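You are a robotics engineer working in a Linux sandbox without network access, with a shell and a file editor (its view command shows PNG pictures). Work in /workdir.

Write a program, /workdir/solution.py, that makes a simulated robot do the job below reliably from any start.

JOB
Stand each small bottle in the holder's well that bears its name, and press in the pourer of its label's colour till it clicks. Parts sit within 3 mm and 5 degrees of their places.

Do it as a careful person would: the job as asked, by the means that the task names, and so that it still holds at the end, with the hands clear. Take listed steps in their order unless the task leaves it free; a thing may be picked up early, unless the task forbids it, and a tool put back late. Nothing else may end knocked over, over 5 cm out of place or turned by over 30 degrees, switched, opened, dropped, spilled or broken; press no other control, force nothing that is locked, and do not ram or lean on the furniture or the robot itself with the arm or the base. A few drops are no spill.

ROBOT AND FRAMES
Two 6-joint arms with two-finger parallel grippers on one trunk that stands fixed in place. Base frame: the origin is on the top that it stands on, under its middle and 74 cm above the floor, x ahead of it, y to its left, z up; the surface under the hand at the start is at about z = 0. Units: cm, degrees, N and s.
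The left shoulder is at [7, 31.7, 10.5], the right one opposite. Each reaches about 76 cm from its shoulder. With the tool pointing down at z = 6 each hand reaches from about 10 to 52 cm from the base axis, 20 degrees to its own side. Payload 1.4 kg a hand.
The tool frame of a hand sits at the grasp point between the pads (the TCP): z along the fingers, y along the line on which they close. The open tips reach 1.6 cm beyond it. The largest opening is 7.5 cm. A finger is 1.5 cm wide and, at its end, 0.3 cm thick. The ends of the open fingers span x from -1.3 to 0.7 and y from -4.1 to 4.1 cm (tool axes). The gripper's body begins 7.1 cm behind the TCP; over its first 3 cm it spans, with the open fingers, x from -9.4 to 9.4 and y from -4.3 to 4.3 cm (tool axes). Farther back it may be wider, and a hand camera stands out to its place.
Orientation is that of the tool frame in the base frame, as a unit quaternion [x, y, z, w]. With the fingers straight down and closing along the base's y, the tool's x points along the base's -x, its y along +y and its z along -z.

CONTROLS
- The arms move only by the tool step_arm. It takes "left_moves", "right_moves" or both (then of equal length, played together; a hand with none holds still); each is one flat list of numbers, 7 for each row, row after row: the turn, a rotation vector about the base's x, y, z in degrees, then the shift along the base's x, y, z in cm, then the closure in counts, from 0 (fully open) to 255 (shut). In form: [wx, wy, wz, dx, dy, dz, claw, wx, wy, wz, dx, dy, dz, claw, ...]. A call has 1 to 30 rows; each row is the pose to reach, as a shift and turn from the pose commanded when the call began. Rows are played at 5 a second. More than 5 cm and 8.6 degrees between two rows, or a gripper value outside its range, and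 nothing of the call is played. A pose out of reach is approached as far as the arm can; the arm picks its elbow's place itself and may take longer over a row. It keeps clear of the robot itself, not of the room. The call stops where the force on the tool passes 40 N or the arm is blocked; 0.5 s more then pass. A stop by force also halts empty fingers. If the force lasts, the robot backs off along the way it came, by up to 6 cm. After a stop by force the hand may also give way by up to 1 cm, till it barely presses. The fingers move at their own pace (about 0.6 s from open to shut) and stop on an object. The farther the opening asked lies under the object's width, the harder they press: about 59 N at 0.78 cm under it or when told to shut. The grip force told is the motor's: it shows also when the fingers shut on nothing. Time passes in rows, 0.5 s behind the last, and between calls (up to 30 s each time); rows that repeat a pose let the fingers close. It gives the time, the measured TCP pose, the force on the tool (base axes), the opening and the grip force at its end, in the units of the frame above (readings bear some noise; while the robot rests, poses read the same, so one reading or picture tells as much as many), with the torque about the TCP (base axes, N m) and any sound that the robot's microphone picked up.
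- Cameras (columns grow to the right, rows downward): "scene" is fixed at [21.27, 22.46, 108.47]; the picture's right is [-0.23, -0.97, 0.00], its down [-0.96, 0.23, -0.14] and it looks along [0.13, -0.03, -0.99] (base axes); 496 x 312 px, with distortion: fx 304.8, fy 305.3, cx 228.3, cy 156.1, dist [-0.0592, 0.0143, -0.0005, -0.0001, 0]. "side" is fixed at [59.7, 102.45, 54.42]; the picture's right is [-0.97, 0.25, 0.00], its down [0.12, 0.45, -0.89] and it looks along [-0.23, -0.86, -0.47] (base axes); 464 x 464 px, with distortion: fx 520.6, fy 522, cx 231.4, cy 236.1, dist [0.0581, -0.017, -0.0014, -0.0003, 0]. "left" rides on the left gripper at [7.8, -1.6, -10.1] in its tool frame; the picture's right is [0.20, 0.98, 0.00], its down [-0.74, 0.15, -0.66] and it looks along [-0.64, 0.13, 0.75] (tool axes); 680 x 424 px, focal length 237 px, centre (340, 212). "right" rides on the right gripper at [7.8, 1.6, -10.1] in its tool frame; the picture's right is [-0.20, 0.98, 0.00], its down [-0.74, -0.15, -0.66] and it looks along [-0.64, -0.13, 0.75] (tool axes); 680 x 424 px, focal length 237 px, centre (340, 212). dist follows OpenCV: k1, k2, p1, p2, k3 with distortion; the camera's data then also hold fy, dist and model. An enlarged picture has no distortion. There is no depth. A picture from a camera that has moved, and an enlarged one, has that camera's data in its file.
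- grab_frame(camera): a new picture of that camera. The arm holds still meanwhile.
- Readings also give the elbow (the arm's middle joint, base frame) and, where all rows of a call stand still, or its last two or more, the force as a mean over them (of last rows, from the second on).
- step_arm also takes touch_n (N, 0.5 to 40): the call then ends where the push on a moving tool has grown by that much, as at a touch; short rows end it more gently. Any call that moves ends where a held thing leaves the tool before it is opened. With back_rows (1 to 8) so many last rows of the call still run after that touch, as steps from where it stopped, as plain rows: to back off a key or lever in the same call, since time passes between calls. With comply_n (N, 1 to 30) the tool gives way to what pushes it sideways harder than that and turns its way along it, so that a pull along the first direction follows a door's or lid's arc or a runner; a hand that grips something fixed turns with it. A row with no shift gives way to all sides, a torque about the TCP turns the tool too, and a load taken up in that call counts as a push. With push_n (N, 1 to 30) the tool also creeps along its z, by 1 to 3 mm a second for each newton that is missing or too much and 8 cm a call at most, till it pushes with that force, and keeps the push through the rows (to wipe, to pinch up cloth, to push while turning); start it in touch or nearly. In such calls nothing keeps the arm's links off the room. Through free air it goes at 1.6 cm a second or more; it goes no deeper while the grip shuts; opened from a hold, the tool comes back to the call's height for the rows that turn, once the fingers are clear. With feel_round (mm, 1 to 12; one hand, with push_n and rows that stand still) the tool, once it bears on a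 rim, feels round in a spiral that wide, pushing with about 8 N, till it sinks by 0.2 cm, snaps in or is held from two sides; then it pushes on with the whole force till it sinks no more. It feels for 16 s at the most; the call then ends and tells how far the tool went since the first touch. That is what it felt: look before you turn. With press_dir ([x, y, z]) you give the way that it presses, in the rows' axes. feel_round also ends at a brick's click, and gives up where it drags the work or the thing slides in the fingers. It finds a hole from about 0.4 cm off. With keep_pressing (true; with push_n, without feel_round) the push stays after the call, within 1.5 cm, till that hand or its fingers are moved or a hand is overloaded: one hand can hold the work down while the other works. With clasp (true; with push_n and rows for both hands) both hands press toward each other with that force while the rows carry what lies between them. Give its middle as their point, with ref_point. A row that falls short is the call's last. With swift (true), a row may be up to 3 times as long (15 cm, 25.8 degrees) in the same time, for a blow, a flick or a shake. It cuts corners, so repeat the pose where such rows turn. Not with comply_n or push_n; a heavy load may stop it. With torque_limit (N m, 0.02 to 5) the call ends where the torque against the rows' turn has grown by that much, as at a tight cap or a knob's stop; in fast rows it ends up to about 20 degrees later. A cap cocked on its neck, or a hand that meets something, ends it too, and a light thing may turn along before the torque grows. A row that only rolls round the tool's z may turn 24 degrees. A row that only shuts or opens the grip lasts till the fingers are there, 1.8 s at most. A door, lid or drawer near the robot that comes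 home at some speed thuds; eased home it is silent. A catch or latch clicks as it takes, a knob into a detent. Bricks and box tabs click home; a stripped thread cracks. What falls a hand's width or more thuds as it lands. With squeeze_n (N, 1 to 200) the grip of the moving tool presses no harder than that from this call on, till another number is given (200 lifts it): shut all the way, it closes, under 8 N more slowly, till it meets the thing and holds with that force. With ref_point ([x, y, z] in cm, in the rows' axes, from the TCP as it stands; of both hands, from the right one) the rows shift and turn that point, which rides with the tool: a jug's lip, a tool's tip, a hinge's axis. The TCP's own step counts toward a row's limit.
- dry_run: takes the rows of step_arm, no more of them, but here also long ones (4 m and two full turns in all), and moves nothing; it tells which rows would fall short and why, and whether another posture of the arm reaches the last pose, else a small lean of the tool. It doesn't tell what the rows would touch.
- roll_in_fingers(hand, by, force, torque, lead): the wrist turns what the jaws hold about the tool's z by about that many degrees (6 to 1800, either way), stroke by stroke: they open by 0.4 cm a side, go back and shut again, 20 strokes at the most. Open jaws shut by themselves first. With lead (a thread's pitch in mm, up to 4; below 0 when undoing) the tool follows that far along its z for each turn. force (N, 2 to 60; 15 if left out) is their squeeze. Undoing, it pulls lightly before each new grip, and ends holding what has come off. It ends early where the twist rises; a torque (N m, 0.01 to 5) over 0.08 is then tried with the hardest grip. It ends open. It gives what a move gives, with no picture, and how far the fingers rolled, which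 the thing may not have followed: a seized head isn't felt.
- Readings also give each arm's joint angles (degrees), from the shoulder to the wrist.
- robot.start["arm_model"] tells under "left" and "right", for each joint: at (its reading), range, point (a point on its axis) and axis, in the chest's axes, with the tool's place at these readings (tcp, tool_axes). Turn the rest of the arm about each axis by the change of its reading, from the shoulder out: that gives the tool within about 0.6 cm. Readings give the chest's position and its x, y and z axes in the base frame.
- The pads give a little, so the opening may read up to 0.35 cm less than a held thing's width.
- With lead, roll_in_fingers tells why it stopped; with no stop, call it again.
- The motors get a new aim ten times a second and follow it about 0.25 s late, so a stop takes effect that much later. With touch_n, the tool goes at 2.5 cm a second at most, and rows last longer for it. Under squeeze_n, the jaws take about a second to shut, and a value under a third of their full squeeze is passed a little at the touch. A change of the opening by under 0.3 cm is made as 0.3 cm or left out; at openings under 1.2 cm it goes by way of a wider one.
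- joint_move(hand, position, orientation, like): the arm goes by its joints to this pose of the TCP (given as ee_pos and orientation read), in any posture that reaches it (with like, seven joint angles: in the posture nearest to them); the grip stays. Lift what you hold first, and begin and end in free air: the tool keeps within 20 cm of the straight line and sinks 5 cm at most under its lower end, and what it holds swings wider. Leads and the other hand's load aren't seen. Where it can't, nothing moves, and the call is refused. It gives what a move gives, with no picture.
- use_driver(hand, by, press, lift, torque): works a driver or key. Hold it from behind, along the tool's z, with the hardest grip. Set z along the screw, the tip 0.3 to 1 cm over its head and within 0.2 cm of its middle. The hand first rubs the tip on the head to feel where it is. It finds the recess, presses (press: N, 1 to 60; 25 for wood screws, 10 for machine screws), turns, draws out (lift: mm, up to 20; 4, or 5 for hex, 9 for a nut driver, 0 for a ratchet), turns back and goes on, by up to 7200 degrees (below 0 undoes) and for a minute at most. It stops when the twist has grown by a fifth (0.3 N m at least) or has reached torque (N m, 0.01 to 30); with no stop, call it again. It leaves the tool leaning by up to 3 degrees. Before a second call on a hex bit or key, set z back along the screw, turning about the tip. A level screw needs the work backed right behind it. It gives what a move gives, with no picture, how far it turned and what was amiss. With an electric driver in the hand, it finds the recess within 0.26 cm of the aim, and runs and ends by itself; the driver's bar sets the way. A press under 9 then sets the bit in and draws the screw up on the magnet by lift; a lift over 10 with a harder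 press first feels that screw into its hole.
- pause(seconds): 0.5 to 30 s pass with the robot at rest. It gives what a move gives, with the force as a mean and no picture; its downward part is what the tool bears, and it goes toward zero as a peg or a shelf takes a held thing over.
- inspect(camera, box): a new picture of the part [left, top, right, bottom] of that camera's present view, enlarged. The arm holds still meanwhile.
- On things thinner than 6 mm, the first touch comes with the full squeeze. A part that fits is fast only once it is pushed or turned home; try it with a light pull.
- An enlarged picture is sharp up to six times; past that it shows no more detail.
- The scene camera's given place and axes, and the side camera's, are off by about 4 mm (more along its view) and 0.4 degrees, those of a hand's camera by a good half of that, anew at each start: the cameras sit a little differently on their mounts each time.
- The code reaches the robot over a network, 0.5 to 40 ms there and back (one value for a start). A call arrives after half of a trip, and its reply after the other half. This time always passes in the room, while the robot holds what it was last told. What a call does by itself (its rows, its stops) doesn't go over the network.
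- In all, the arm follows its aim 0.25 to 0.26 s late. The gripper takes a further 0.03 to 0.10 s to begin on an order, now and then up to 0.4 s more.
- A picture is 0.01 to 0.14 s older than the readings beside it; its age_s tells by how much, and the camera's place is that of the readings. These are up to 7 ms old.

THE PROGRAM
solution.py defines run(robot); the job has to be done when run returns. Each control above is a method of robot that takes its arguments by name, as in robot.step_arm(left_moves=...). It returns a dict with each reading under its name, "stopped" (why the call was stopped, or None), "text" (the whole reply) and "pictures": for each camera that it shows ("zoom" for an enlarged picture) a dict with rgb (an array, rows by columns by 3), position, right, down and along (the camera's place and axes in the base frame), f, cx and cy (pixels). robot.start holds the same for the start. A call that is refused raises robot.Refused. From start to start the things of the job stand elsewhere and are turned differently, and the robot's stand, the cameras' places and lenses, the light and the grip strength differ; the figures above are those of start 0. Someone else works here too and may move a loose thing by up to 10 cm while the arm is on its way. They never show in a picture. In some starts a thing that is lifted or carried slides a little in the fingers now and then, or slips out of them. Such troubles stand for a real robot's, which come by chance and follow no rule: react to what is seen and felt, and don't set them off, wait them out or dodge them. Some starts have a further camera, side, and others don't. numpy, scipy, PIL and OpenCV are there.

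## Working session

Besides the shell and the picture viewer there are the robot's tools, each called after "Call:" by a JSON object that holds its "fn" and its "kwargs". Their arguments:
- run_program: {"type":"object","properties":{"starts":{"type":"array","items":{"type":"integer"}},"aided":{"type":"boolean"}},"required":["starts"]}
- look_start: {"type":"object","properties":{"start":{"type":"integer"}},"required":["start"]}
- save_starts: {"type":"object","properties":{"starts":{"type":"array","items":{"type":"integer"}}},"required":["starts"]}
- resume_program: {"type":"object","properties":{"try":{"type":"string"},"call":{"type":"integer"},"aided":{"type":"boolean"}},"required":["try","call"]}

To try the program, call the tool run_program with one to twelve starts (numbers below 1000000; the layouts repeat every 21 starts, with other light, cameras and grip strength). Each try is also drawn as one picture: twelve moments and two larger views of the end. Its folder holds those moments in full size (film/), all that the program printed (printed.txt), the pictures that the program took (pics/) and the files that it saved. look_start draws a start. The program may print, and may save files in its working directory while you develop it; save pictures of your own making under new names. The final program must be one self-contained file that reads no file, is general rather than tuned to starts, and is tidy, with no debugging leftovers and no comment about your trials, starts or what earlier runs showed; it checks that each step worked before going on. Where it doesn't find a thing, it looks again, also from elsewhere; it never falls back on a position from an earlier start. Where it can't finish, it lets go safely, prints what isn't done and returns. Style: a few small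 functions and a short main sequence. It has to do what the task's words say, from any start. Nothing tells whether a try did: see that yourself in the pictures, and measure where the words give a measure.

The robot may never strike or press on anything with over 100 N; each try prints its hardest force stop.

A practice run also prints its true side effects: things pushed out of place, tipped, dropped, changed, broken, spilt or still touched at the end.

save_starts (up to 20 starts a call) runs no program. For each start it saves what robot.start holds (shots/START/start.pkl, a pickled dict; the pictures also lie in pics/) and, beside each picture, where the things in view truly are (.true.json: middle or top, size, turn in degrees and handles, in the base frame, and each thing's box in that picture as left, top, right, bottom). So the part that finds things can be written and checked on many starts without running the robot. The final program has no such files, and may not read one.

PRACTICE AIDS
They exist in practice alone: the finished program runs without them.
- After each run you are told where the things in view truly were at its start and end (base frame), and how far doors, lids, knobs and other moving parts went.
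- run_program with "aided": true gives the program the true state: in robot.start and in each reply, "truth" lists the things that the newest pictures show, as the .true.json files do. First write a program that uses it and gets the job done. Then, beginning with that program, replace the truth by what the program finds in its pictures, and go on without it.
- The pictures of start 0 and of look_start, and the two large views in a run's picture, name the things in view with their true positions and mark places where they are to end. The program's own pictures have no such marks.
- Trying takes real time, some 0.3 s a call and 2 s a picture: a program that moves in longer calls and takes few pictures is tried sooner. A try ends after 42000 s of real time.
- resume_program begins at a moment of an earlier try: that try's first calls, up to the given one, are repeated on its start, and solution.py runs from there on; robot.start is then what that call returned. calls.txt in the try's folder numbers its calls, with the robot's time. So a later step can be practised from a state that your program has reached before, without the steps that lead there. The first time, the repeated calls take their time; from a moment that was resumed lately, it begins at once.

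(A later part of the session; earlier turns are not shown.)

```bash
cd /workdir; cat src/c_arm.py src/d_seeing.py
```

```text
# ---------------------------------------------------------------- the arm

# Joints: swivel, shoulder, elbow, wrist pitch, wrist yaw, roll. At zero the forearm is level and the tool
# points down. For each: its axis and its place in the link before it.
JOINTS = ((2, (0, 0, 0)), (1, (2, 0, 0)), (1, (0, 0, 26.4)), (1, (24.5, 0, 6)), (0, (0, 0, -7.4)), (2, (0, 0, 0)))
TOOL = pose((-4.4, 0, -16.63), (0, 180, 0))
LOWEST, HIGHEST = np.array([-146, -70, -68, -160, -86, -116]), np.array([146, 110, 75, -4, 86, 116])
SWEEP = np.array([0.6, 0.6, 0.5, 0.35, 0.3, 0.2])  # cm that the hand goes for each degree of a joint
SOFTNESS = 32.8 / np.array([80, 80, 80, 10, 10, 10])  # degrees of yield for each N cm of work per degree
PROBES = np.r_[np.zeros((1, 6)), np.eye(6)]  # each joint turned by a degree
FULL_OPENING = 7.5


def link_poses(base, q):
    """Poses of the six links and the tool, for one set of joint angles or many."""
    q, T, poses = np.radians(q), base, []
    for (axis, place), angle in zip(JOINTS, q.T):
        step = np.tile(pose(place), q.shape[:-1] + (1, 1))
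        i, j = (axis + 1) % 3, (axis + 2) % 3
        step[..., i, i] = step[..., j, j] = np.cos(angle)
        step[..., j, i], step[..., i, j] = np.sin(angle), -np.sin(angle)
        T = T @ step
        poses.append(T)
    return poses + [T @ TOOL]


def joint_angles(base, tool):
    """Joint angles for one tool pose or many; nan where it is too far."""
    W = inv(base) @ tool @ inv(TOOL)
    x, y, z = W[..., :3, 3].T
    swivel = np.arctan2(y, x)
    c, s = np.cos(swivel)[..., None], np.sin(swivel)[..., None]
    ahead, across = c * W[..., 0, :3] + s * W[..., 1, :3], c * W[..., 1, :3] - s * W[..., 0, :3]
    pitch = np.arctan2(ahead[..., 2], W[..., 2, 2])
    r, h = np.hypot(x, y) - 2 + 7.4 * np.sin(pitch), z + 7.4 * np.cos(pitch)
    upper, fore, span = 26.4, np.hypot(24.5, 6), np.hypot(r, h)
    with np.errstate(invalid="ignore"):
        shoulder = np.arctan2(r, h) - np.arccos((upper ** 2 + span ** 2 - fore ** 2) / (2 * upper * span))
        elbow = np.arccos((span ** 2 - upper ** 2 - fore ** 2) / (2 * upper * fore)) - np.arctan2(24.5, 6)
    return np.degrees(np.stack([swivel, shoulder, elbow, pitch - shoulder - elbow,
                                -np.arcsin(np.clip(across[..., 2], -1, 1)),
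                                np.arctan2(across[..., 0], across[..., 1])], -1))


def slack(q):
    """Degrees that are left to the nearest end of a joint's range."""
    return np.nan_to_num(np.minimum(q - LOWEST, HIGHEST - q).min(-1), nan=-99)


def hand_balls(opening, lens):
    """Balls (x, y, z, radius) that fill the hand, with more to spare the farther they are from the tips."""
    balls = [(x, side * (opening / 2 + r), z, r) for side in (-1, 1) for z, r, xs in (
        (1.45, 0.15, (-0.55, 0.55)), (0.3, 0.28, (-1.7, -0.6, 0.45)), (-1.2, 0.48, (-3, -1.4, 0.25)),
        (-3, 0.72, (-4.4, -2.2, 0)), (-5, 1.0, (-6.2, -3.2, -0.3)), (-6.4, 1.15, (-8.3, -5.7, -3, -0.4))) for x in xs]
    balls += [(*p, 1.5) for p in cuboid((-8, -5.5, -3, -0.5), (-3, 0, 3), [-8.4])]
    balls += [(-4.4, 0, z, 3.1) for z in (-11.5, -14.5, -17)]
    balls += [(x, lens[1, 3] * x / 8, -11.3, r) for x, r in ((1.5, 0.8), (4, 0.8), (6.5, 0.8), (8.8, 1.6))]
    balls = np.array(balls)
    balls[:, 3] += 0.08 * (1.45 - balls[:, 2])
    return balls


LINK_BALLS = [np.array([(0, 0, -7, 5.5), (1, 0, 0, 5.5)]), np.array([(0, 0, z, 4.2) for z in (6, 11, 16, 21, 26)]),
              np.array([(x, 0, 6, 4.2) for x in (3, 8, 13, 18, 24)]), np.array([(4, 0, -3, 4.0), (6.8, 0, -7.4, 5.0)])]


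class Arm:
    """One arm, with what is known of its errors. Its joint angles are those that the motors read."""

    def __init__(self, robot, hand):
        self.robot, self.hand, self.side = robot, hand, 1 if hand == "right" else -1
        start = robot.start
        self.base = pose(np.array(start["chest position"]) + [*start["arm_model"][hand]["point"][0][:2], 0])
        self.errors = np.zeros(15)  # of the joints' zeros, of the base's place and of the hand's pose
        self.drift = np.eye(4)  # what the last look has shown beyond these
        self.lag = np.outer([-1, 1], [0.25, 0.8, 0.8, 0.6, 0.65, 0.7])  # aim less reading, falling and rising
        self.claw, self.load, self.burden = 0, None, 0.0
        self.clicks = []  # where the hand was at each click
        self.read(start)
        self.aim = self.q.copy()
        self.lens = inv(self.tool()) @ View(start["pictures"][hand]).pose

    def read(self, reply):
        a = reply[self.hand + "_joint angles"]
        q = np.array([self.side * a[0], a[1], a[3] - 90, a[4] - 90, self.side * (90 - a[5]), -self.side * a[6]])
        places = link_poses(self.base, q + PROBES)[-1][:, :3, 3]
        self.q = q + (reply[self.hand + "_ee_pos"] - places[0]) @ np.linalg.pinv(places[1:] - places[0])
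        self.opening = reply[self.hand + "_opening"]
        self.force = np.array(reply.get(self.hand + "_mean force", reply[self.hand + "_contact_force"]))
        self.reply = reply
        if any(sound in str(reply.get("heard")) for sound in ("snap", "click")):
            self.clicks.append(self.tool()[:3, 3])

    def tool(self, q=None):
        """Where the tool truly is, or would be at the joint angles q."""
        e = self.errors
        q = self.q if q is None else q
        return link_poses(pose(e[6:9]) @ self.base, q + e[:6])[-1] @ pose(e[9:12], e[12:]) @ self.drift

    def solve(self, tool):
        e = self.errors
        return joint_angles(pose(e[6:9]) @ self.base, tool @ inv(pose(e[9:12], e[12:]) @ self.drift)) - e[:6]

    def rooms(self, qs, things, opening, load=None):
        """For each set of joint angles: the room in the joints' ranges, round the hand, and to each thing."""
        fit = slack(qs) > -3
        rooms = np.full((len(qs), len(things) + 2), -9.0)
        if fit.any():
            links = link_poses(pose(self.errors[6:9]) @ self.base, qs[fit] + self.errors[:6])
            tool, balls = self.tool(qs[fit]), hand_balls(opening, self.lens)
            if load:
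                balls = np.r_[balls, np.c_[apply(load.pose, BALLS[load.kind][:, :3]), BALLS[load.kind][:, 3]]]
            groups = [*zip(links, LINK_BALLS), (tool, balls)]
            points = np.hstack([apply(T, group[:, :3]) for T, group in groups])
            radii = np.concatenate([group[:, 3] for _, group in groups])
            own, hand = slice(0, 7), slice(-len(balls), None)
            apart = norm(points[:, hand, None] - points[:, None, own], axis=-1) - radii[own]
            rooms[fit] = np.transpose([slack(qs[fit]) + 2, (apart.min(2) - radii[hand]).min(1)]
                                      + [(distance(thing, points[:, 4:]) - radii[4:]).min(1) for thing in things])
        return rooms

    def clearance(self, qs, things, opening):
        return self.rooms(qs, things, opening).min(1)

    def give(self, q):
        """How far each joint yields to what bears down on the tool."""
        heights = link_poses(self.base, q + PROBES)[-1][:, 2, 3]
        return self.burden * (heights[0] - heights[1:]) * SOFTNESS

    def play(self, aims):
        """Send one row for each set of joint angles."""
        for first in range(0, len(aims), 30):
            batch = np.array(aims[first:first + 30])
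            origin = link_poses(self.base, self.aim)[-1]
            rows = [[*g[3:], *g[:3], self.claw] for g in (gap(origin, T) for T in link_poses(self.base, batch)[-1])]
            try:
                self.read(self.robot.step_arm(**{self.hand + "_moves": np.ravel(rows).tolist()}))
            except self.robot.Refused as refusal:
                raise Setback(f"a move was refused: {refusal}") from None
            self.aim = batch[-1]
            if self.reply["stopped"]:
                self.aim = self.q.copy()
                raise Setback(f"the arm was stopped: {self.reply['stopped']}")
            if "out of reach" in self.reply["text"]:
                self.aim = self.q.copy()
                with suppress(self.robot.Refused):  # the rows that follow start from a pose that must be known
                    self.read(self.robot.joint_move(hand=self.hand, position=self.reply[self.hand + "_ee_pos"],
                                                    orientation=self.reply[self.hand + "_orientation"]))
                raise Setback("a move fell short")

    def admits(self, tool):
        """Whether the robot's own guard lets the hand come this near its body, with a little to spare."""
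        inward = (self.base - tool)[:3, 3] * [1, 1, 0]
        if norm(inward) > 26 and norm(tool[:2, 3]) > 22:
            return True
        change = gap(*link_poses(self.base, np.array([self.aim, self.solve(pose(0.6 * unit(inward)) @ tool)]))[-1])
        row = [*change[3:], *change[:3], self.claw]
        return "no clear posture" not in self.robot.dry_run(**{self.hand + "_moves": row})["text"]

    def follow(self, path, speed=3.5):
        """Go through the joint angles of a path at up to speed cm a row, leading each joint by its friction."""
        path = np.vstack([self.q, path])
        lead, aims = np.clip(self.aim - self.q + self.give(self.q), *self.lag), [self.aim]
        for before, q in zip(path, path[1:]):
            lead = np.where(q - before > 0.01, self.lag[1], np.where(q - before < -0.01, self.lag[0], lead))
            aims += steps(aims[-1], q + lead - self.give(q))
        aims = np.clip(aims, LOWEST - 2, HIGHEST + 2)
        tools = link_poses(self.base, aims)[-1]
        lengths = [max(norm(g[:3]) / speed, norm(g[3:]) / (2 * speed), 1e-6) for g in map(gap, tools, tools[1:])]
        done = np.r_[0, np.cumsum(lengths)]
        pace = np.minimum(1, 0.4 * np.minimum(np.arange(1, done[-1] + 3), np.arange(1, done[-1] + 3)[::-1]))
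        marks = np.cumsum(pace) * done[-1] / pace.sum()
        self.play(list(np.array([np.interp(marks, done, joint) for joint in aims.T]).T) + [aims[-1]])
        self.learn(path[-1] - path[max(len(path) - 4, 0)], 0.6)

    def learn(self, change, rate):
        """Note how far the joints that have just made a change trail their aims."""
        way = (change > 0).astype(int)
        trail = np.clip(self.aim - self.q + self.give(self.q), -2, 2)
        news = rate * (np.abs(change) > 0.05) * (trail - self.lag[way, range(6)])
        self.lag += np.where(way == [[0], [1]], news, -0.5 * news)

    def held(self, q=None):
        """The pose of the load, or of the tool if there is none."""
        return self.tool(q) @ self.load.pose if self.load else self.tool(q)

    def settle(self, goal, within=0.1, tries=6, learning=0.6):
        """Bring the load or the tool to a pose close by. Each joint that moves adds scatter, so few are used."""
        choices = np.array(list(itertools.product((0, 1), repeat=6)))[:, None]
        for _ in range(tries):
            misses = np.array([gap(T, goal) for T in self.held(self.q + PROBES)]) * [1, 1, 0.6, 0.05, 0.05, 0.02]
            slopes = (misses[0] - misses[1:]).T * choices
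            changes = np.linalg.pinv(slopes, 0.003) @ misses[0]
            left = misses[0] - (slopes @ changes[..., None])[..., 0]
            best = ((left ** 2).sum(1) + 0.025 * (slopes ** 2).sum((1, 2)) + 2e-4 * (changes ** 2).sum(1)).argmin()
            if norm(misses[0]) < within or not best:
                break
            change = changes[best]
            aim = self.q + change + np.where(change < 0, *self.lag) - self.give(self.q)
            aim = np.where(choices[best, 0], aim, self.aim)
            self.play(steps(self.aim, aim, 6) + [aim])
            self.learn(change, learning)

    def glide(self, tool, speed=1.5):
        """Move the tool along a straight line, as far as the arm reaches."""
        path = self.solve(line(self.tool(), tool))[1:]
        within = np.logical_and.accumulate(slack(path) > -3)
        if within.any():
            self.follow(path[within], speed)

    def bear(self, q, force):
        """Stay at the joint angles q and press straight down with a force."""
        self.burden = -force
        aim = q + self.lag.mean(0) - self.give(q)
        self.play(steps(self.aim, aim) + [aim] * 2)

    def grip(self, opening):
        self.claw = round(255 * (1 - opening / FULL_OPENING))
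        self.play([self.aim] * 5)


def steps(start, goal, least=1):
    """Joint angles up to 2 degrees apart that lead to goal."""
    return list(np.linspace(start, goal, int(np.abs(goal - start).max() / 2) + least + 1)[1:])


def line(A, B):
    """Poses about 1 cm apart from A to B."""
    change = gap(A, B)
    count = int(max(norm(change[:3]), norm(change[3:]) / 4)) + 2
    return np.array([nudged(A, share * change) for share in np.linspace(0, 1, count)])


def route(nodes, tolls, scale, joints_of, rooms_of):
    """The cheapest free path from the first node to the second, by way of the others, as joint angles."""
    rooms = rooms_of(joints_of(nodes))
    keep = (rooms.min(1) > 2) | (np.arange(len(nodes)) < 2)
    nodes, tolls, rooms = nodes[keep], tolls[keep], np.minimum(rooms[keep] - 0.3, 1.5)
    lengths = norm((nodes[:, None] - nodes) * scale, axis=-1) + 3
    cost, paths = lengths * (1 + tolls[:, None] + tolls), {}
    while True:
        before = dijkstra(cost, directed=False, indices=0, return_predecessors=True)[1]
        if before[1] < 0 or len(paths) > 2000:
            raise Setback("no free way was found")
        stops = [1]
        while stops[0]:
            stops.insert(0, before[stops[0]])
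        legs = list(zip(stops, stops[1:]))
        for a, b in legs:
            if (a, b) not in paths:
                gone = np.linspace(0, lengths[a, b], int(lengths[a, b] / 1.5) + 2)[:, None]
                qs = paths[a, b] = joints_of(nodes[a] + gone / gone[-1] * (nodes[b] - nodes[a]))
                needed = np.minimum(1.5, np.minimum(rooms[a] + gone / 8, rooms[b] + gone[::-1] / 8))
                if (rooms_of(qs) < needed).any() or np.abs(np.diff(qs, axis=0)).max() > 30:
                    cost[a, b] = cost[b, a] = 0
        if all(cost[leg] for leg in legs):
            return np.vstack([paths[leg][1:] for leg in legs])


def travel(arm, goal, things):
    """Take the hand, and a pourer in it, to the joint angles goal, rather over things than between them."""
    nodes = arm.q + np.clip(RANDOM.uniform(-0.3, 1.3, (500, 1)), 0, 1) * (goal - arm.q)
    nodes += RANDOM.normal([0, -32, -8, -36, 0, 0], [16, 24, 24, 32, 26, 26], (500, 6)) * RANDOM.random((500, 1))
    nodes = np.vstack([arm.q, goal, nodes])
    arm.follow(route(nodes, ramp(arm.tool(nodes)[:, 2, 3], 16, 8), SWEEP, lambda qs: qs,
                     lambda qs: arm.rooms(qs, things, arm.opening, arm.load)))
    arm.drift = np.eye(4)


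def carry(arm, goal, things):
    """Take an upright bottle to the tool pose goal, without tipping it and as low as the way allows."""
    def polar(tool):
        foot = (tool @ arm.load.pose)[:3, 3]
        heading = heading_of(arm, foot)
        swing = (np.degrees(np.arctan2(-tool[0, 1], tool[1, 1])) - heading + 180) % 360 - 180
< truncated lines 276-326 >
....array([picture["f"], picture.get("fy", picture["f"])])
        self.centre = np.array([picture["cx"], picture["cy"]]) - 0.5
        self.bend = picture.get("dist", (0, 0))
        self.blurred, self.clear = {}, np.ones(self.rgb.shape[:2], np.uint8)

    def pixels(self, local):
        """Pixels of points that are given in the camera's frame."""
        xy = local[..., :2] / np.maximum(local[..., 2:], 0.01)
        r2 = np.minimum((xy ** 2).sum(-1, keepdims=True), 2)
        return self.centre + self.f * xy * (1 + self.bend[0] * r2 + self.bend[1] * r2 ** 2)

    def project(self, points):
        return self.pixels(apply(inv(self.pose), points))

    def cover(self, corners):
        """Leave out what a convex part hides."""
        cv2.fillConvexPoly(self.clear, cv2.convexHull(np.int32(self.project(corners))), 0)

    def holds(self, uv, margin=0):
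        within = np.clip(uv, margin, self.size - 1 - margin)
        return (within == uv).all(-1) & (self.clear[np.int32(within[..., 1]), np.int32(within[..., 0])] > 0)

    def sample(self, uv, blur):
        if blur not in self.blurred:
            self.blurred[blur] = cv2.GaussianBlur(self.rgb, (0, 0), blur)
        return cv2.remap(self.blurred[blur], uv.astype(np.float32), None, cv2.INTER_LINEAR,
                         borderMode=cv2.BORDER_REPLICATE)

    def tint(self, points, shade):
        uv = self.project(points)
        return likeness(self.sample(uv, 1.0), shade) * self.holds(uv)


def borders(corners, uv, form):
    """The two ends of each piece of a patch's outline, and a pixel on its inner side."""
    if form in ("solid", "hole"):
        a = cv2.convexHull(uv.astype(np.float32), returnPoints=False).ravel()
        return a, np.roll(a, -1), (uv[a] + np.sign((form == "solid") - 0.5) * (uv.mean(0) - uv[a]))
    rings = np.arange(len(corners)).reshape(2, -1)
    middles, pieces = corners[rings].mean(1), []
    facets = (corners[rings[0]] + corners[np.roll(rings[0], -1)]) / 2
    front = ((facets - middles[0]) * facets).sum(1) < 0
    for end, other in ((0, 1), (1, 0)):
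        if form == "drum" and unit(middles[other] - middles[end]) @ unit(middles[end]) > GRAZING:
            shown, inside = ~front, uv[rings[end]].mean(0) + 0 * uv[rings[end]]
        else:
            shown, inside = front, uv[rings[other]]
        pieces.append((rings[end, shown], np.roll(rings[end], -1)[shown], inside[shown]))
    sides = front != np.roll(front, 1)
    pieces.append((*rings[:, sides], uv.mean(0) + 0 * uv[rings[0, sides]]))
    return map(np.concatenate, zip(*pieces))


def find_edges(view, corners, reach, shade, form, roughness):
    """Seek a patch's edge within reach cm of its outline; corners are in the camera's frame.

    Gives a function from the corners to the edge's misses, and a weight for each miss.
    """
    uv = view.pixels(corners)
    if corners[:, 2].min() < 1 or (uv.max(0) < 0).any() or (uv.min(0) > view.size).any():
        return None
    a, b, inside = borders(corners, uv, form)
    lengths = norm(uv[b] - uv[a], axis=1) + 1e-6
    marks = np.arange(2, lengths.sum(), max(4, lengths.sum() / 120))
    k = np.searchsorted(np.cumsum(lengths), marks)
    back = ((np.cumsum(lengths)[k] - marks) / lengths[k])[:, None]
    spots = uv[a[k]] * back + uv[b[k]] * (1 - back)
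    k, back, spots = (values[view.holds(spots, 4)] for values in (k, back, spots))
    if not len(k):
        return None
    a, b = a[k], b[k]
    outward = unit(uv[b] - uv[a])[:, ::-1] * [1, -1]
    outward *= np.sign((outward * (uv[a] - inside[k])).sum(1, keepdims=True))
    span = reach * view.f[0] / corners[:, 2].mean()
    step = max(1, round(span / 10))
    half = max(2, int(span / step))
    across = spots[:, None] + step * np.arange(-half - 3, half + 4)[:, None] * outward[:, None]
    rgb, shown = view.sample(across, 0.7 * step), view.holds(across)
    like = likeness(rgb, shade)
    contrast = norm(rgb[:, 4:-2] - rgb[:, 2:-4], axis=2) / (norm(rgb[:, 3:-3], axis=2) + 0.15)
    score = contrast * np.clip((like[:, :-6] + like[:, 1:-5] - like[:, 5:-1] - like[:, 6:]) / 2, 0, 1)
    score *= shown[:, 1:-5] & shown[:, 5:-1]
    best = np.clip((score * np.exp(-0.7 * np.linspace(-1, 1, 2 * half + 1) ** 2)).argmax(1), 1, 2 * half - 1)
    low, peak, high = (contrast[range(len(best)), best + i] for i in (-1, 0, 1))
    shift = best - half + np.clip((high - low) / np.maximum(4 * peak - 2 * low - 2 * high, 1e-6), -1, 1)
    found, scatter = (spots * outward).sum(1) + step * shift, max(0.6, span / 6, span * roughness / reach)

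    def misses(moved):
        uv = view.pixels(moved)
        return (((uv[a] * back + uv[b] * (1 - back)) * outward).sum(1) - found) / scatter

    return misses, ramp(score[range(len(best)), best], 0.01, 0.05)


def fit_outlines(views, things, arrange, spread, reaches):
    """Fit unknowns x, expected within spread of zero, to the things' outlines in the views.

    arrange(x) gives the cameras' poses and the things' poses. Returns x, its covariance and, for each view
    and thing, the share of each patch's outline that was seen where it belongs.
    """
    spread = np.array(spread, float)
    patches = [outlines(thing) for thing in things]
    keys = [(v, t, p) for v in range(len(views)) for t in range(len(things)) for p in range(len(patches[t]))]

    def corners(x, wanted):
        cameras, poses = arrange(x)
        seen_from = [[inv(C) @ T for T in poses] for C in cameras]
        return [apply(seen_from[v][t], patches[t][p].corners) for v, t, p in wanted]

    x, firmness = np.zeros(len(spread)), np.diag(spread ** -2)
    shares = [np.zeros((len(views), len(p))) for p in patches]
    for reach in reaches:
        edges = {(v, t, p): find_edges(views[v], c, reach, *patches[t][p][1:])
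                 for (v, t, p), c in zip(keys, corners(x, keys))}
        edges = {key: edge for key, edge in edges.items() if edge}
        if not edges:
            return x, inv(firmness), shares
        tried = np.array([np.concatenate([misses(c) for (misses, _), c in zip(edges.values(), corners(x + d, edges))])
                          for d in np.r_[np.zeros((1, len(x))), 1e-3 * np.eye(len(x))]])
        miss, slope = tried[0], (tried[1:] - tried[0]).T / 1e-3
        trust, step = np.concatenate([weight for _, weight in edges.values()]), np.zeros(len(x))
        for width in (6, 4, 3, 2, 1.5, 1.5):
            weight = 0.25 * trust / (1 + ((miss + slope @ step) / width) ** 2) ** 2
            firmness = slope.T @ (slope * weight[:, None]) + np.diag(spread ** -2)
            step = -np.linalg.solve(firmness, slope.T @ (weight * miss) + x / spread ** 2)
        x = x + step
    hits = np.split(trust * (np.abs(miss + slope @ step) < 2.5), np.cumsum([len(w) for _, w in edges.values()]))
    for (v, t, p), hit in zip(edges, hits):
        shares[t][v, p] = hit.sum() / max(len(hit), 12)
    return x, inv(firmness), shares


def narrowing(reach, last):
    return np.r_[reach, np.geomspace(reach, last, 6), last]


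def locate(views, thing, spread, reach, last=0.15):
    """Fit one thing's pose, with the cameras where they are; gives the shares of its outlines seen."""
    x, _, shares = fit_outlines(views, [thing], lambda x: ([v.pose for v in views], [moved(thing, x)]),
                                spread, narrowing(reach, last))
    thing.pose = moved(thing, x)
    return shares[0]


GRID = np.stack(np.meshgrid(np.arange(-20, 100.0), np.arange(-90, 90.0), [0.0], indexing="ij"), -1)[:, :, 0]


def scan(views, probes, yaws):
    """The pose on the table at which probes (x, y, z, shade, weight) score best."""
    maps = {(z, shade): sum(view.tint(GRID + z * UP, shade) for view in views)
            for z, shade in {probe[2:4] for probe in probes}}
    best = (-np.inf, None)
    for yaw in yaws:
        turn = pose(turn=yaw * UP)
        score = sum(weight * np.roll(maps[z, shade], -np.rint(apply(turn, (x, y, 0))[:2]).astype(int), (0, 1))
                    for x, y, z, shade, weight in probes)
        if score.max() > best[0]:
            best = (score.max(), pose(GRID.reshape(-1, 3)[score.argmax()]) @ turn)
    return best[1]


def match(views, corners, shade, poses, lid=None):
    """For each pose, how well the views show a patch's shade inside its outline, but for a lid, and not round it."""
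    ways, score = ring(1, 0, corners=12)[:, :2], np.zeros(len(poses))
    for view in views:
        seen = inv(view.pose) @ poses
        middle = apply(seen, [corners.mean(0)])[:, 0]
        shown = np.flatnonzero(view.holds(view.pixels(middle)) & (middle[:, 2] > 5))
        if len(shown):
            uv = view.pixels(apply(seen[shown], corners))
            rim = np.take_along_axis(uv, (ways @ uv.transpose(0, 2, 1)).argmax(2)[..., None], 1)
            inner = np.hstack([rim + share * (uv.mean(1, keepdims=True) - rim) for share in (0.15, 0.35, 0.6)])
            outer = rim + ways * 0.5 * view.f[0] / middle[shown, 2, None, None]
            bare = np.ones(inner.shape[:2])
            if lid is not None:
                bare = (inner @ ways.T > (view.pixels(apply(seen[shown], lid)) @ ways.T).max(1)[:, None]).any(2)
            inside = likeness(view.sample(inner, 0.7), shade) * view.holds(inner)
            inside = (inside * bare).sum(1) / np.maximum(bare.sum(1), 12)
            score[shown] += np.maximum(inside - likeness(view.sample(outer, 0.7), shade).mean(1), 0) ** 2
    return score


def spout_match(views, poses):
    """For each pose of a pourer, along how many cm of its spout the views show an edge on both sides."""
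    score = 0
    for view in views:
        local = apply(inv(view.pose) @ poses, SPOUT)
        uv, scale = view.pixels(local), view.f[0] / np.maximum(local[..., 2:], 5)
        along, step, edges = np.gradient(uv, axis=1), max(1, round(0.12 * scale.mean())), []
        for across in (unit(along)[..., ::-1] * [side, -side] for side in (-1, 1)):
            inner, outer = (view.sample(uv + across * (SPOUT_RADII * scale + d), 0.7 * step) for d in (-step, step))
            edges.append(ramp(norm(inner - outer, axis=-1) / (norm(inner + outer, axis=-1) / 2 + 0.15), 0, 0.15))
        score += ((np.min(edges, 0) - 0.4) * view.holds(uv) * norm(along / scale, axis=-1)).sum(1)
    return score


def shifted(T, shifts):
    poses = np.tile(T, (len(shifts), 1, 1))
    poses[:, :3, 3] += shifts
    return poses


def turn_spout(views, pourer):
    """Turn a pourer about its axis till its bent spout lies where these and earlier views show it."""
    poses = pourer.pose @ np.array([pose(turn=spin * UP) for spin in range(0, 360, 10)])
    votes = pourer.votes + spout_match(views, poses)
    best = np.where(apply(poses, SPOUT)[:, -1, 2] > 0.35, votes, -np.inf).argmax()
    pourer.pose, pourer.votes = poses[best], np.roll(votes, -best)


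def likely_places(views, corners, shade, points, count, lid=None):
    """The few points, well apart, about which a patch is seen best."""
    if len(points):
        points = points[np.max([view.tint(points[None] + corners.mean(0), shade)[0] for view in views], 0) > 0.15]
    score = match(views, corners, shade, shifted(pose(), points), lid)
    while count and score.max(initial=0) > 0.05:
        best, count = points[score.argmax()], count - 1
        score[norm(points - best, axis=1) < 3] = 0
        near = best + cuboid(*[np.linspace(-0.75, 0.75, 7)] * 2, [0])
        yield near[match(views, corners, shade, shifted(pose(), near), lid).argmax()]


def ball(radius):
    return radius * np.r_[ring(1, 0, corners=8), ring(0.7, 0.7, corners=8), ring(0.7, -0.7, corners=8)]


def spot_bottle(views, colour, places, others):
    """The bottle of this colour that the views show best at one of the places, and how sure that is."""
    found, starts = [(None, 0)], []
    label, neck = (patch.corners[::2] for patch in outlines(Thing("bottle", pose(), colour)))
    places = places[np.min([distance(other, places + 3.3 * UP) for other in others], 0) > 1.9]
    for place in likely_places(views, label, colour, places, 3, label[len(label) // 2:]):
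        in_well = min(distance(other, place + UP * 2) for other in others if other.kind == "holder") < 2
        starts.append((pose(place + in_well * WELL_FLOOR * UP), (1, 1, 0.01, 0.01, 0.01, 0.01), 1))
    for point in likely_places(views, ball(2.6), colour, places + LYING["bottle"][2, 3] * UP, 2):
        poses = np.array([pose(point * [1, 1, 0], yaw * UP) @ LYING["bottle"] for yaw in range(0, 360, 6)])
        best = (match(views, label, colour, poses) + match(views, neck, colour, poses)).argmax()
        starts.append((poses[best], (1, 1, 0.3, 3, 3, 6), 0.75))
    for start, spread, weight in starts:
        bottle = Thing("bottle", start, colour)
        shares = locate(views, bottle, spread, 1, 0.3)
        found.append((bottle, weight * (shares[:, 0] ** 2 + shares[:, 0] * shares[:, 1]).sum()))
    return max(found, key=lambda pair: pair[1])


def pourer_match(views, colour, poses):
    collar, cork = (patch.corners[::3] for patch in outlines(Thing("pourer", pose(), colour)))
    return match(views, collar, colour, poses) + match(views, cork, "dark", poses) + 0.1 * spout_match(views, poses)


def spot_pourer(views, colour, places, others):
    """The same for a pourer, in any of the ways in which it can rest among the others."""
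    found = [(None, 0)]
    collar = outlines(Thing("pourer", pose(), colour))[0].corners[::3]
    for height, lean in RESTS:
        points = places + height * UP
        room = np.min([distance(other, points) for other in others], 0)
        points = points[(room > 0.3) & (room < (np.inf if height < 2 else 3))]
        for point in likely_places(views, ball(1.3), colour, points, 2):
            poses = np.array([pose(point, yaw * UP) @ pose(turn=(0, lean, 0)) @ pose(-COLLAR * UP, spin * UP)
                              for yaw in range(0, 360, 12 if lean else 360) for spin in range(0, 360, 60)])
            pourer = Thing("pourer", poses[pourer_match(views, colour, poses).argmax()], colour)
            shares = locate(views, pourer, (0.5, 0.5, 0.1, 1, 1, 6), 0.6, 0.2)
            turn_spout(views, pourer)
            filled = [match([view], collar, colour, pourer.pose[None])[0] for view in views]
            found.append((pourer, (shares[:, 0] ** 2 * (0.7 + 0.6 * shares[:, 1])) @ filled))
    return max(found, key=lambda pair: pair[1])


def spot_block(views, *_):
    """The same for the black block with its row of holes."""
    probes = [(x, y, BLOCK_TOP, "slate", 1) for x in (-9, -5, 0, 5, 9) for y in (-2, 0, 2)]
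    probes += [(x, y, BLOCK_TOP, "slate", -1) for x in (-9, -5, 0, 5, 9) for y in (-4, 4)]
    probes += [(x, y, BLOCK_TOP, "slate", -1) for x in (-11.5, 11.5) for y in (-1, 1)]
    block = Thing("block", scan(views, probes, range(0, 180, 4)))
    return block, (locate(views, block, (2, 2, 0.01, 0.01, 0.01, 8), 1.5, 0.3)[:, 0] ** 2).sum()


SPOTTERS = {"bottle": spot_bottle, "pourer": spot_pourer, "block": spot_block}
```

```bash
cd /workdir; sed -n 270,293p src/c_arm.py; sed -n 1,36p src/d_seeing.py; cat src/e_looking.py src/f_bench.py
```

```text
def carry(arm, goal, things):
    """Take an upright bottle to the tool pose goal, without tipping it and as low as the way allows."""
    def polar(tool):
        foot = (tool @ arm.load.pose)[:3, 3]
        heading = heading_of(arm, foot)
        swing = (np.degrees(np.arctan2(-tool[0, 1], tool[1, 1])) - heading + 180) % 360 - 180
        return np.array([heading, norm((foot - arm.base[:3, 3])[:2]), foot[2], swing])

    def frame(node):
        return pose([*arm.base[:2, 3], 0], node[0] * UP) @ pose((node[1], 0, node[2]), node[3] * UP)

    ends = np.array([polar(arm.tool()), polar(goal)])
    held = inv(frame(ends[1])) @ goal
    nodes = ends[0] + RANDOM.random((600, 1)) * (ends[1] - ends[0]) + RANDOM.normal(0, [15, 11, 0, 15], (600, 4))
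    nodes[:, 2] = 2.5 + 16 * RANDOM.random(600) ** 2
    arm.follow(route(np.vstack([ends, nodes]), np.zeros(602), [0.65, 1, 2, 0.3],
                     lambda nodes: arm.solve(np.array([frame(node) for node in nodes]) @ held),
                     lambda qs: arm.rooms(qs, things, arm.opening, arm.load)), 2.5)
    arm.drift = np.eye(4)


def heading_of(arm, point):
    x, y = (point - arm.base[:3, 3])[:2]
    return np.degrees(np.arctan2(y, x))
# ---------------------------------------------------------------- seeing

HUES = {  # hue, its tolerance, and the saturations between which the shade comes in
    "blue": (221, 25, 0.2, 0.4), "green": (115, 38, 0.15, 0.35), "red": (358, 9, 0.35, 0.55),
    "orange": (23, 7, 0.42, 0.68), "wood": (37, 11, 0.15, 0.3)}
GRAZING = np.sin(np.radians(22))  # a face that is seen at less than this mirrors the room


def likeness(rgb, shade):
    """How well each pixel shows a shade, from 0 to 1."""
    (red, green, blue), (h, s, v) = cv2.split(rgb), cv2.split(cv2.cvtColor(rgb, cv2.COLOR_RGB2HSV))
    if shade == "dark":
        return ramp(v, 0.55, 0.15) * ramp(s * v, 0.12, 0.05)
    if shade == "warm":
        return 2 * np.minimum(red, green) - blue
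    if shade == "slate":
        return ramp((red - blue) / (red + blue + 0.15), 0.14, 0.02) * ramp(v, 0.65, 0.42) * ramp(s * v, 0.2, 0.12)
    if shade == "paper":
        return ramp(v, 0.4, 0.75) * ramp(s, 0.4, 0.25)
    hue, width, pale, full = HUES[shade]
    like = ramp(np.abs((h - hue + 180) % 360 - 180), width + 7, width) * ramp(s, pale, full) * ramp(v, 0.04, 0.1)
    return like * np.minimum(1.6 * v, 1 + v / 2) if shade == "wood" else like


class View:
    """A picture with its camera."""

    def __init__(self, picture):
        self.rgb = picture["rgb"].astype(np.float32) / 255
        self.size = np.array(self.rgb.shape[1::-1])
        axes = np.array([picture["right"], picture["down"], picture["along"]]).T
        self.pose = pose(picture["position"], Rotation.from_matrix(axes).as_matrix())
        self.f = np.array([picture["f"], picture.get("fy", picture["f"])])
        self.centre = np.array([picture["cx"], picture["cy"]]) - 0.5
        self.bend = picture.get("dist", (0, 0))
        self.blurred, self.clear = {}, np.ones(self.rgb.shape[:2], np.uint8)
# ---------------------------------------------------------------- looking

def box_round(view, point, radius):
    """The box in a whole picture that holds a ball, moved in from the picture's borders."""
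    local = apply(inv(view.pose), point)
    half = np.clip(radius * view.f[0] * norm(local) / local[2] ** 2 / view.size[1], 1 / 12, 0.49) * view.size
    middle = np.clip(view.pixels(local), half, view.size - half)
    return [int(b) for b in (*(middle - half), *(middle + half))]


def hand_views(arm, *balls):
    """The hand camera's whole picture, and an enlarged one of each ball (point, radius)."""
    views = [View(arm.robot.grab_frame(camera=arm.hand)["pictures"][arm.hand])]
    views[0].pose = arm.tool() @ arm.lens
    for point, radius in balls:
        box = box_round(views[0], point, radius)
        views.append(View(arm.robot.inspect(camera=arm.hand, box=box)["pictures"]["zoom"]))
        views[-1].pose = views[0].pose
    return views


def look(arm, views, spreads, hand_spread, reach, last=0.1):
    """Correct the hand's pose, and those of things, by the hand camera's views.

    spreads tells for each thing how far it may be off (None: not at all); for the load, in the tool's axes.
    Gives the shares of each thing's outlines that were seen, and the covariance of the hand's pose.
    """
    things, tool = list(spreads), arm.tool()
    loose = [thing for thing in things if spreads[thing] is not None]

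    def changed(x):
        changes = dict(zip(loose, x[6:].reshape(-1, 6)))
        return {thing: moved(thing, changes[thing]) if thing in changes else thing.pose for thing in things}

    def arrange(x):
        hand = nudged(tool, x[:6])
        return [hand @ arm.lens] * len(views), [hand @ T if t is arm.load else T for t, T in changed(x).items()]

    spread = np.concatenate([np.repeat(hand_spread, 3)] + [spreads[thing] for thing in loose])
    x, covariance, shares = fit_outlines(views, things, arrange, spread, narrowing(reach, last))
    for thing, T in changed(x).items():
        thing.pose = T
    arm.drift = arm.drift @ inv(tool) @ nudged(tool, x[:6])
    for view in views:
        view.pose = arm.tool() @ arm.lens
    return dict(zip(things, shares)), covariance[:6, :6]


def leaning(place, heading, lean, roll=0, sideways=0):
    """A tool pose whose fingers point down, swung toward a heading by lean."""
    return (pose(place, heading * UP) @ pose(turn=(0, -lean, 0)) @ pose(turn=(sideways, 0, 0))
            @ pose(turn=roll * UP) @ pose(turn=(0, 180, 0)))


def lookout(arm, heading, reach=16, height=24, lean=24, roll=0, sideways=0):
    """Joint angles that hold the hand above everything on the table."""
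    place = apply(pose([*arm.base[:2, 3], 0], heading * UP), (reach, 0, height))
    return arm.solve(leaning(place, heading, lean, roll, sideways))


def find_holder(views):
    ribs = (-16.5, -8.5, 0, 8.5, 16.5)
    probes = [(x, y, HOLDER_TOP, "warm", 1) for x in ribs for y in (-2, 0.5, 3)]
    probes += [(x, y, HOLDER_TOP, "warm", -1.1) for x in ribs for y in (-8, 6)]
    probes += [(x, 0, HOLDER_TOP, "warm", -1) for x in WELLS]
    probes += [(x + dx, -4.65, HOLDER_TOP, colour, 0.3) for x, colour in zip(WELLS, COLOURS) for dx in (-3, 0, 3)]
    return Thing("holder", scan(views, probes, range(-180, 1, 3)), COLOURS)


def find_leaflet(views, holder):
    heights = [(15.1 * share, 26.5 * share) for share in (0.06, 0.3, 0.6)]
    probes = [(x, y, z, "paper", 1) for x in (-19.5, -10, 0, 10, 19.5) for y, z in heights]
    probes += [(x, y, z, "paper", -1) for x in (-22.5, 22.5) for y, z in heights]
    probes += [(x, -1.5, 0, "paper", -1) for x in (-19.5, -10, 0, 10, 19.5)]
    facing = np.degrees(np.arctan2(holder.pose[1, 0], holder.pose[0, 0]))
    leaflet = Thing("leaflet", scan(views, probes, facing + np.arange(-45, 46, 3)))
    locate(views, leaflet, (2, 2, 0.3, 0.3, 0.3, 4), 2, 0.4)
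    return leaflet


def fit_errors(arm, views, sightings):
    """Fit the camera's place on the hand to the fingers in its views, and the arm's errors to its sightings."""
    lens = arm.lens
    x = fit_outlines(views, [Thing("fingers", pose())], lambda x: ([nudged(lens, x)] * len(views), [pose()]),
                     [0.25] * 6, narrowing(0.7, 0.12))[0]
    arm.lens, arm.drift = nudged(lens, x * [1, 1, 1, 0, 0, 0]), np.eye(4)
    spread = np.repeat([2.5, 2.5, 0.8, 0.12, 0.3], 3)

    def misses(x):
        arm.errors = x * spread
        return np.concatenate([x] + [firmness @ gap(arm.tool(q), camera @ inv(arm.lens))
                                     for q, camera, firmness in sightings])

    arm.errors = least_squares(misses, np.zeros(15), loss="soft_l1", f_scale=3).x * spread


def calibrate(arm, holder, things):
    """Find the arm's errors by looking at the holder from several postures."""
    middle = holder.pose[:3, 3]
    heading, reach = heading_of(arm, middle), norm((middle - arm.base[:3, 3])[:2])
    views, sightings, names = [], [], np.zeros(len(WELLS))
    for turn, nearer, lean, roll, sideways in ((0, 12, 24, 0, 0), (20, 4, 25, -80, 0), (15, 8, 30, -30, -30),
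                                               (0, 14, 50, 0, 0), (-15, 8, 30, 30, 30), (-20, 4, 25, 80, 0)):
        goal = lookout(arm, heading + turn, max(reach - nearer, 18), 22, lean, roll, sideways)
        if arm.clearance(goal[None], things, FULL_OPENING)[0] > 1.5:
            travel(arm, goal, things)
            views += hand_views(arm)
            look(arm, views[-1:], {holder: None}, (1.5, 4), 3, 0.5)
            shares, covariance = look(arm, views[-1:], {holder: None}, (1.5, 4), 0.6, 0.2)
            if shares[holder].sum() > 3:
                firmness = np.linalg.cholesky(inv(covariance + np.diag(np.repeat([0.05, 0.15], 3) ** 2))).T
                sightings.append((arm.q, views[-1].pose, firmness))
                names = np.maximum(names, shares[holder][0, ::3])
            fit_errors(arm, views, sightings)
    if len(sightings) < 3 or (names > 0.4).sum() < 3:
        raise Setback("the hand camera does not show the holder with its names")


TOUR = ((40, 22, 24, -80), (30, 22, 24, 0), (0, 22, 24, -40), (-30, 22, 24, 0),  # turn, reach, lean and roll
        (-60, 34, 15, 105), (-50, 22, 24, 105), (-20, 22, 24, 80), (10, 28, 24, 80))


class Bench:
    """The arm that does the work, and what is known of the things round it."""

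    def __init__(self, robot):
        self.robot, self.overview = robot, View(robot.start["pictures"]["scene"])
        self.arm = self.holder = None
        self.fixed, self.loose, self.views, self.scene_error = [Thing("pole", pose())], {}, [], 0

    def around(self, *but):
        """All that is in the way."""
        return [t for t in (TABLE, *self.fixed, *self.loose.values()) if t not in but and t is not self.arm.load]

    def well(self, colour):
        """The pose of a bottle that stands in the well with its name."""
        return self.holder.pose @ pose((WELLS[COLOURS.index(colour)], 0, WELL_FLOOR))

    def full_wells(self):
        """The bottles that are yet to stand in the wells, as they will."""
        return [Thing("bottle", self.well(c), c) for c in COLOURS if not self.placed(self.loose.get(("bottle", c)))]

    def in_well(self, thing, colours=COLOURS):
        return any(norm((thing.middle() - self.well(colour)[:3, 3])[:2]) < WELL_RADIUS for colour in colours)

    def placed(self, thing):
        """Whether a bottle stands in its well, or a pourer's cork is in its bottle."""
        if thing is None or thing is self.arm.load or thing.kind == "block":
            return False
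        home = self.well(thing.colour) @ (SEAT if thing.kind == "pourer" else pose())
        x, y, z = (thing.pose - home)[:3, 3]
        return np.hypot(x, y) < 1 and abs(z) < 1.7 and tilt(thing.pose) < 25

    def clicked(self, pourer):
        return any(norm((spot - self.well(pourer.colour)[:3, 3])[:2]) < 4 for spot in self.arm.clicks)

    def from_above(self, point, radius):
        view = View(self.robot.inspect(camera="scene", box=box_round(self.overview, point, radius))["pictures"]["zoom"])
        view.pose = raised(view.pose, -self.scene_error)
        return view

    def seek_holder(self, arm=None):
        """Seek the holder from above, or from an arm's hand; gives the whole picture if it is found."""
        if arm:
            whole = views = hand_views(arm)
            self.holder = find_holder(whole)
            look(arm, views, {self.holder: (9, 9, 0.01, 0.01, 0.01, 9)}, (0.7, 3), 2, 0.3)
        else:
            whole = [View(self.robot.grab_frame(camera="scene")["pictures"]["scene"])]
            self.holder = find_holder(whole)
            views = [self.from_above(apply(self.holder.pose, (x, -1, 3)), 9) for x in (-8, 8)]
        locate(views, self.holder, (2, 2, 1, 0.01, 0.01, 4), 1.5, 0.3)
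        shares = locate(views, self.holder, (2, 2, 1, 0.01, 0.01, 4), 0.3, 0.12).max(0)
        return (shares[::3] > 0.4).sum() >= 2 and shares.sum() > 4 and whole

    def prepare(self):
        """Swing the arms aside, find the holder and the leaflet, and learn the errors of the nearer arm."""
        arms = [Arm(self.robot, hand) for hand in ("left", "right")]
        for arm in arms:
            here = arm.tool()[:3, 3]
            arm.glide(arm.tool(lookout(arm, heading_of(arm, here), norm((here - arm.base[:3, 3])[:2]), lean=28)), 3)
        for aside, seeker in ((45, None), (90, None), *itertools.product((0, -25, 25), arms)):
            for arm in arms:
                travel(arm, lookout(arm, -arm.side * (aside if seeker in (None, arm) else 45)), [CROWD, *self.fixed])
            whole = self.seek_holder(seeker)
            if whole:
                break
        else:
            raise Setback("the holder was not found")
        holder = self.holder
        self.scene_error, holder.pose[2, 3] = 0 if seeker else holder.pose[2, 3], 0
        self.arm, idle = sorted(arms, key=lambda arm: norm((arm.base - holder.pose)[:2, 3]))
        self.fixed += [holder, find_leaflet(whole, holder)]
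        if seeker is idle:
            travel(idle, lookout(idle, -idle.side * 45), [CROWD, *self.fixed])
        self.fixed.append(Thing("arm", pose([*idle.base[:2, 3], 0], idle.q[0] * UP)))
        calibrate(self.arm, holder, [CROWD, *self.around()])

    def tour(self, shift):
        """Views of the whole work area: from the hand all round, and from above while the arm is aside."""
        arm, things, views = self.arm, [CROWD, *self.around()], []
        heading = heading_of(arm, self.holder.pose[:3, 3]) + shift
        for turn, reach, lean, roll in TOUR:
            goals = np.array([lookout(arm, heading + arm.side * share * turn, reach + more, 24, lean, arm.side * roll)
                              for share in (1, 0.8, 0.6) for more in (0, -5, 5)])
            free = arm.clearance(goals, things, FULL_OPENING) > 2
            if free.any():
                travel(arm, goals[free.argmax()], things)
                views += hand_views(arm)
                look(arm, views[-1:], {self.holder: None}, (0.2, 0.4), 0.8, 0.25)
                arm.drift = np.eye(4)
            if turn in (40, -60):
                opposite = pose([*arm.base[:2, 3], 0], (heading - 31 * arm.side * np.sign(turn)) * UP)
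                views += [self.from_above(apply(opposite, (r, 0, 0)), 19) for r in (22, 48)]
        return views

    def survey(self, doubted=None):
        """Find all things anew that are not known to be in place; look again from elsewhere while one is missing."""
        self.views, places = [], GRID[norm(GRID - self.arm.base[:3, 3], axis=-1) < 80]
        kept = {key: thing for key, thing in self.loose.items() if thing is not doubted and self.placed(thing)}
        for shift in (0, 18, -18):
            self.views += self.tour(shift)
            self.loose = {}
            for kind, colour in [("block", None), *itertools.product(("bottle", "pourer"), COLOURS)]:
                thing, sureness = kept.get((kind, colour)), np.inf
                if not thing:
                    thing, sureness = SPOTTERS[kind](self.views, colour, places, self.around(TABLE))
                if sureness > 1:
                    self.loose[kind, colour] = thing
            if len(self.loose) == 9:
                break
```

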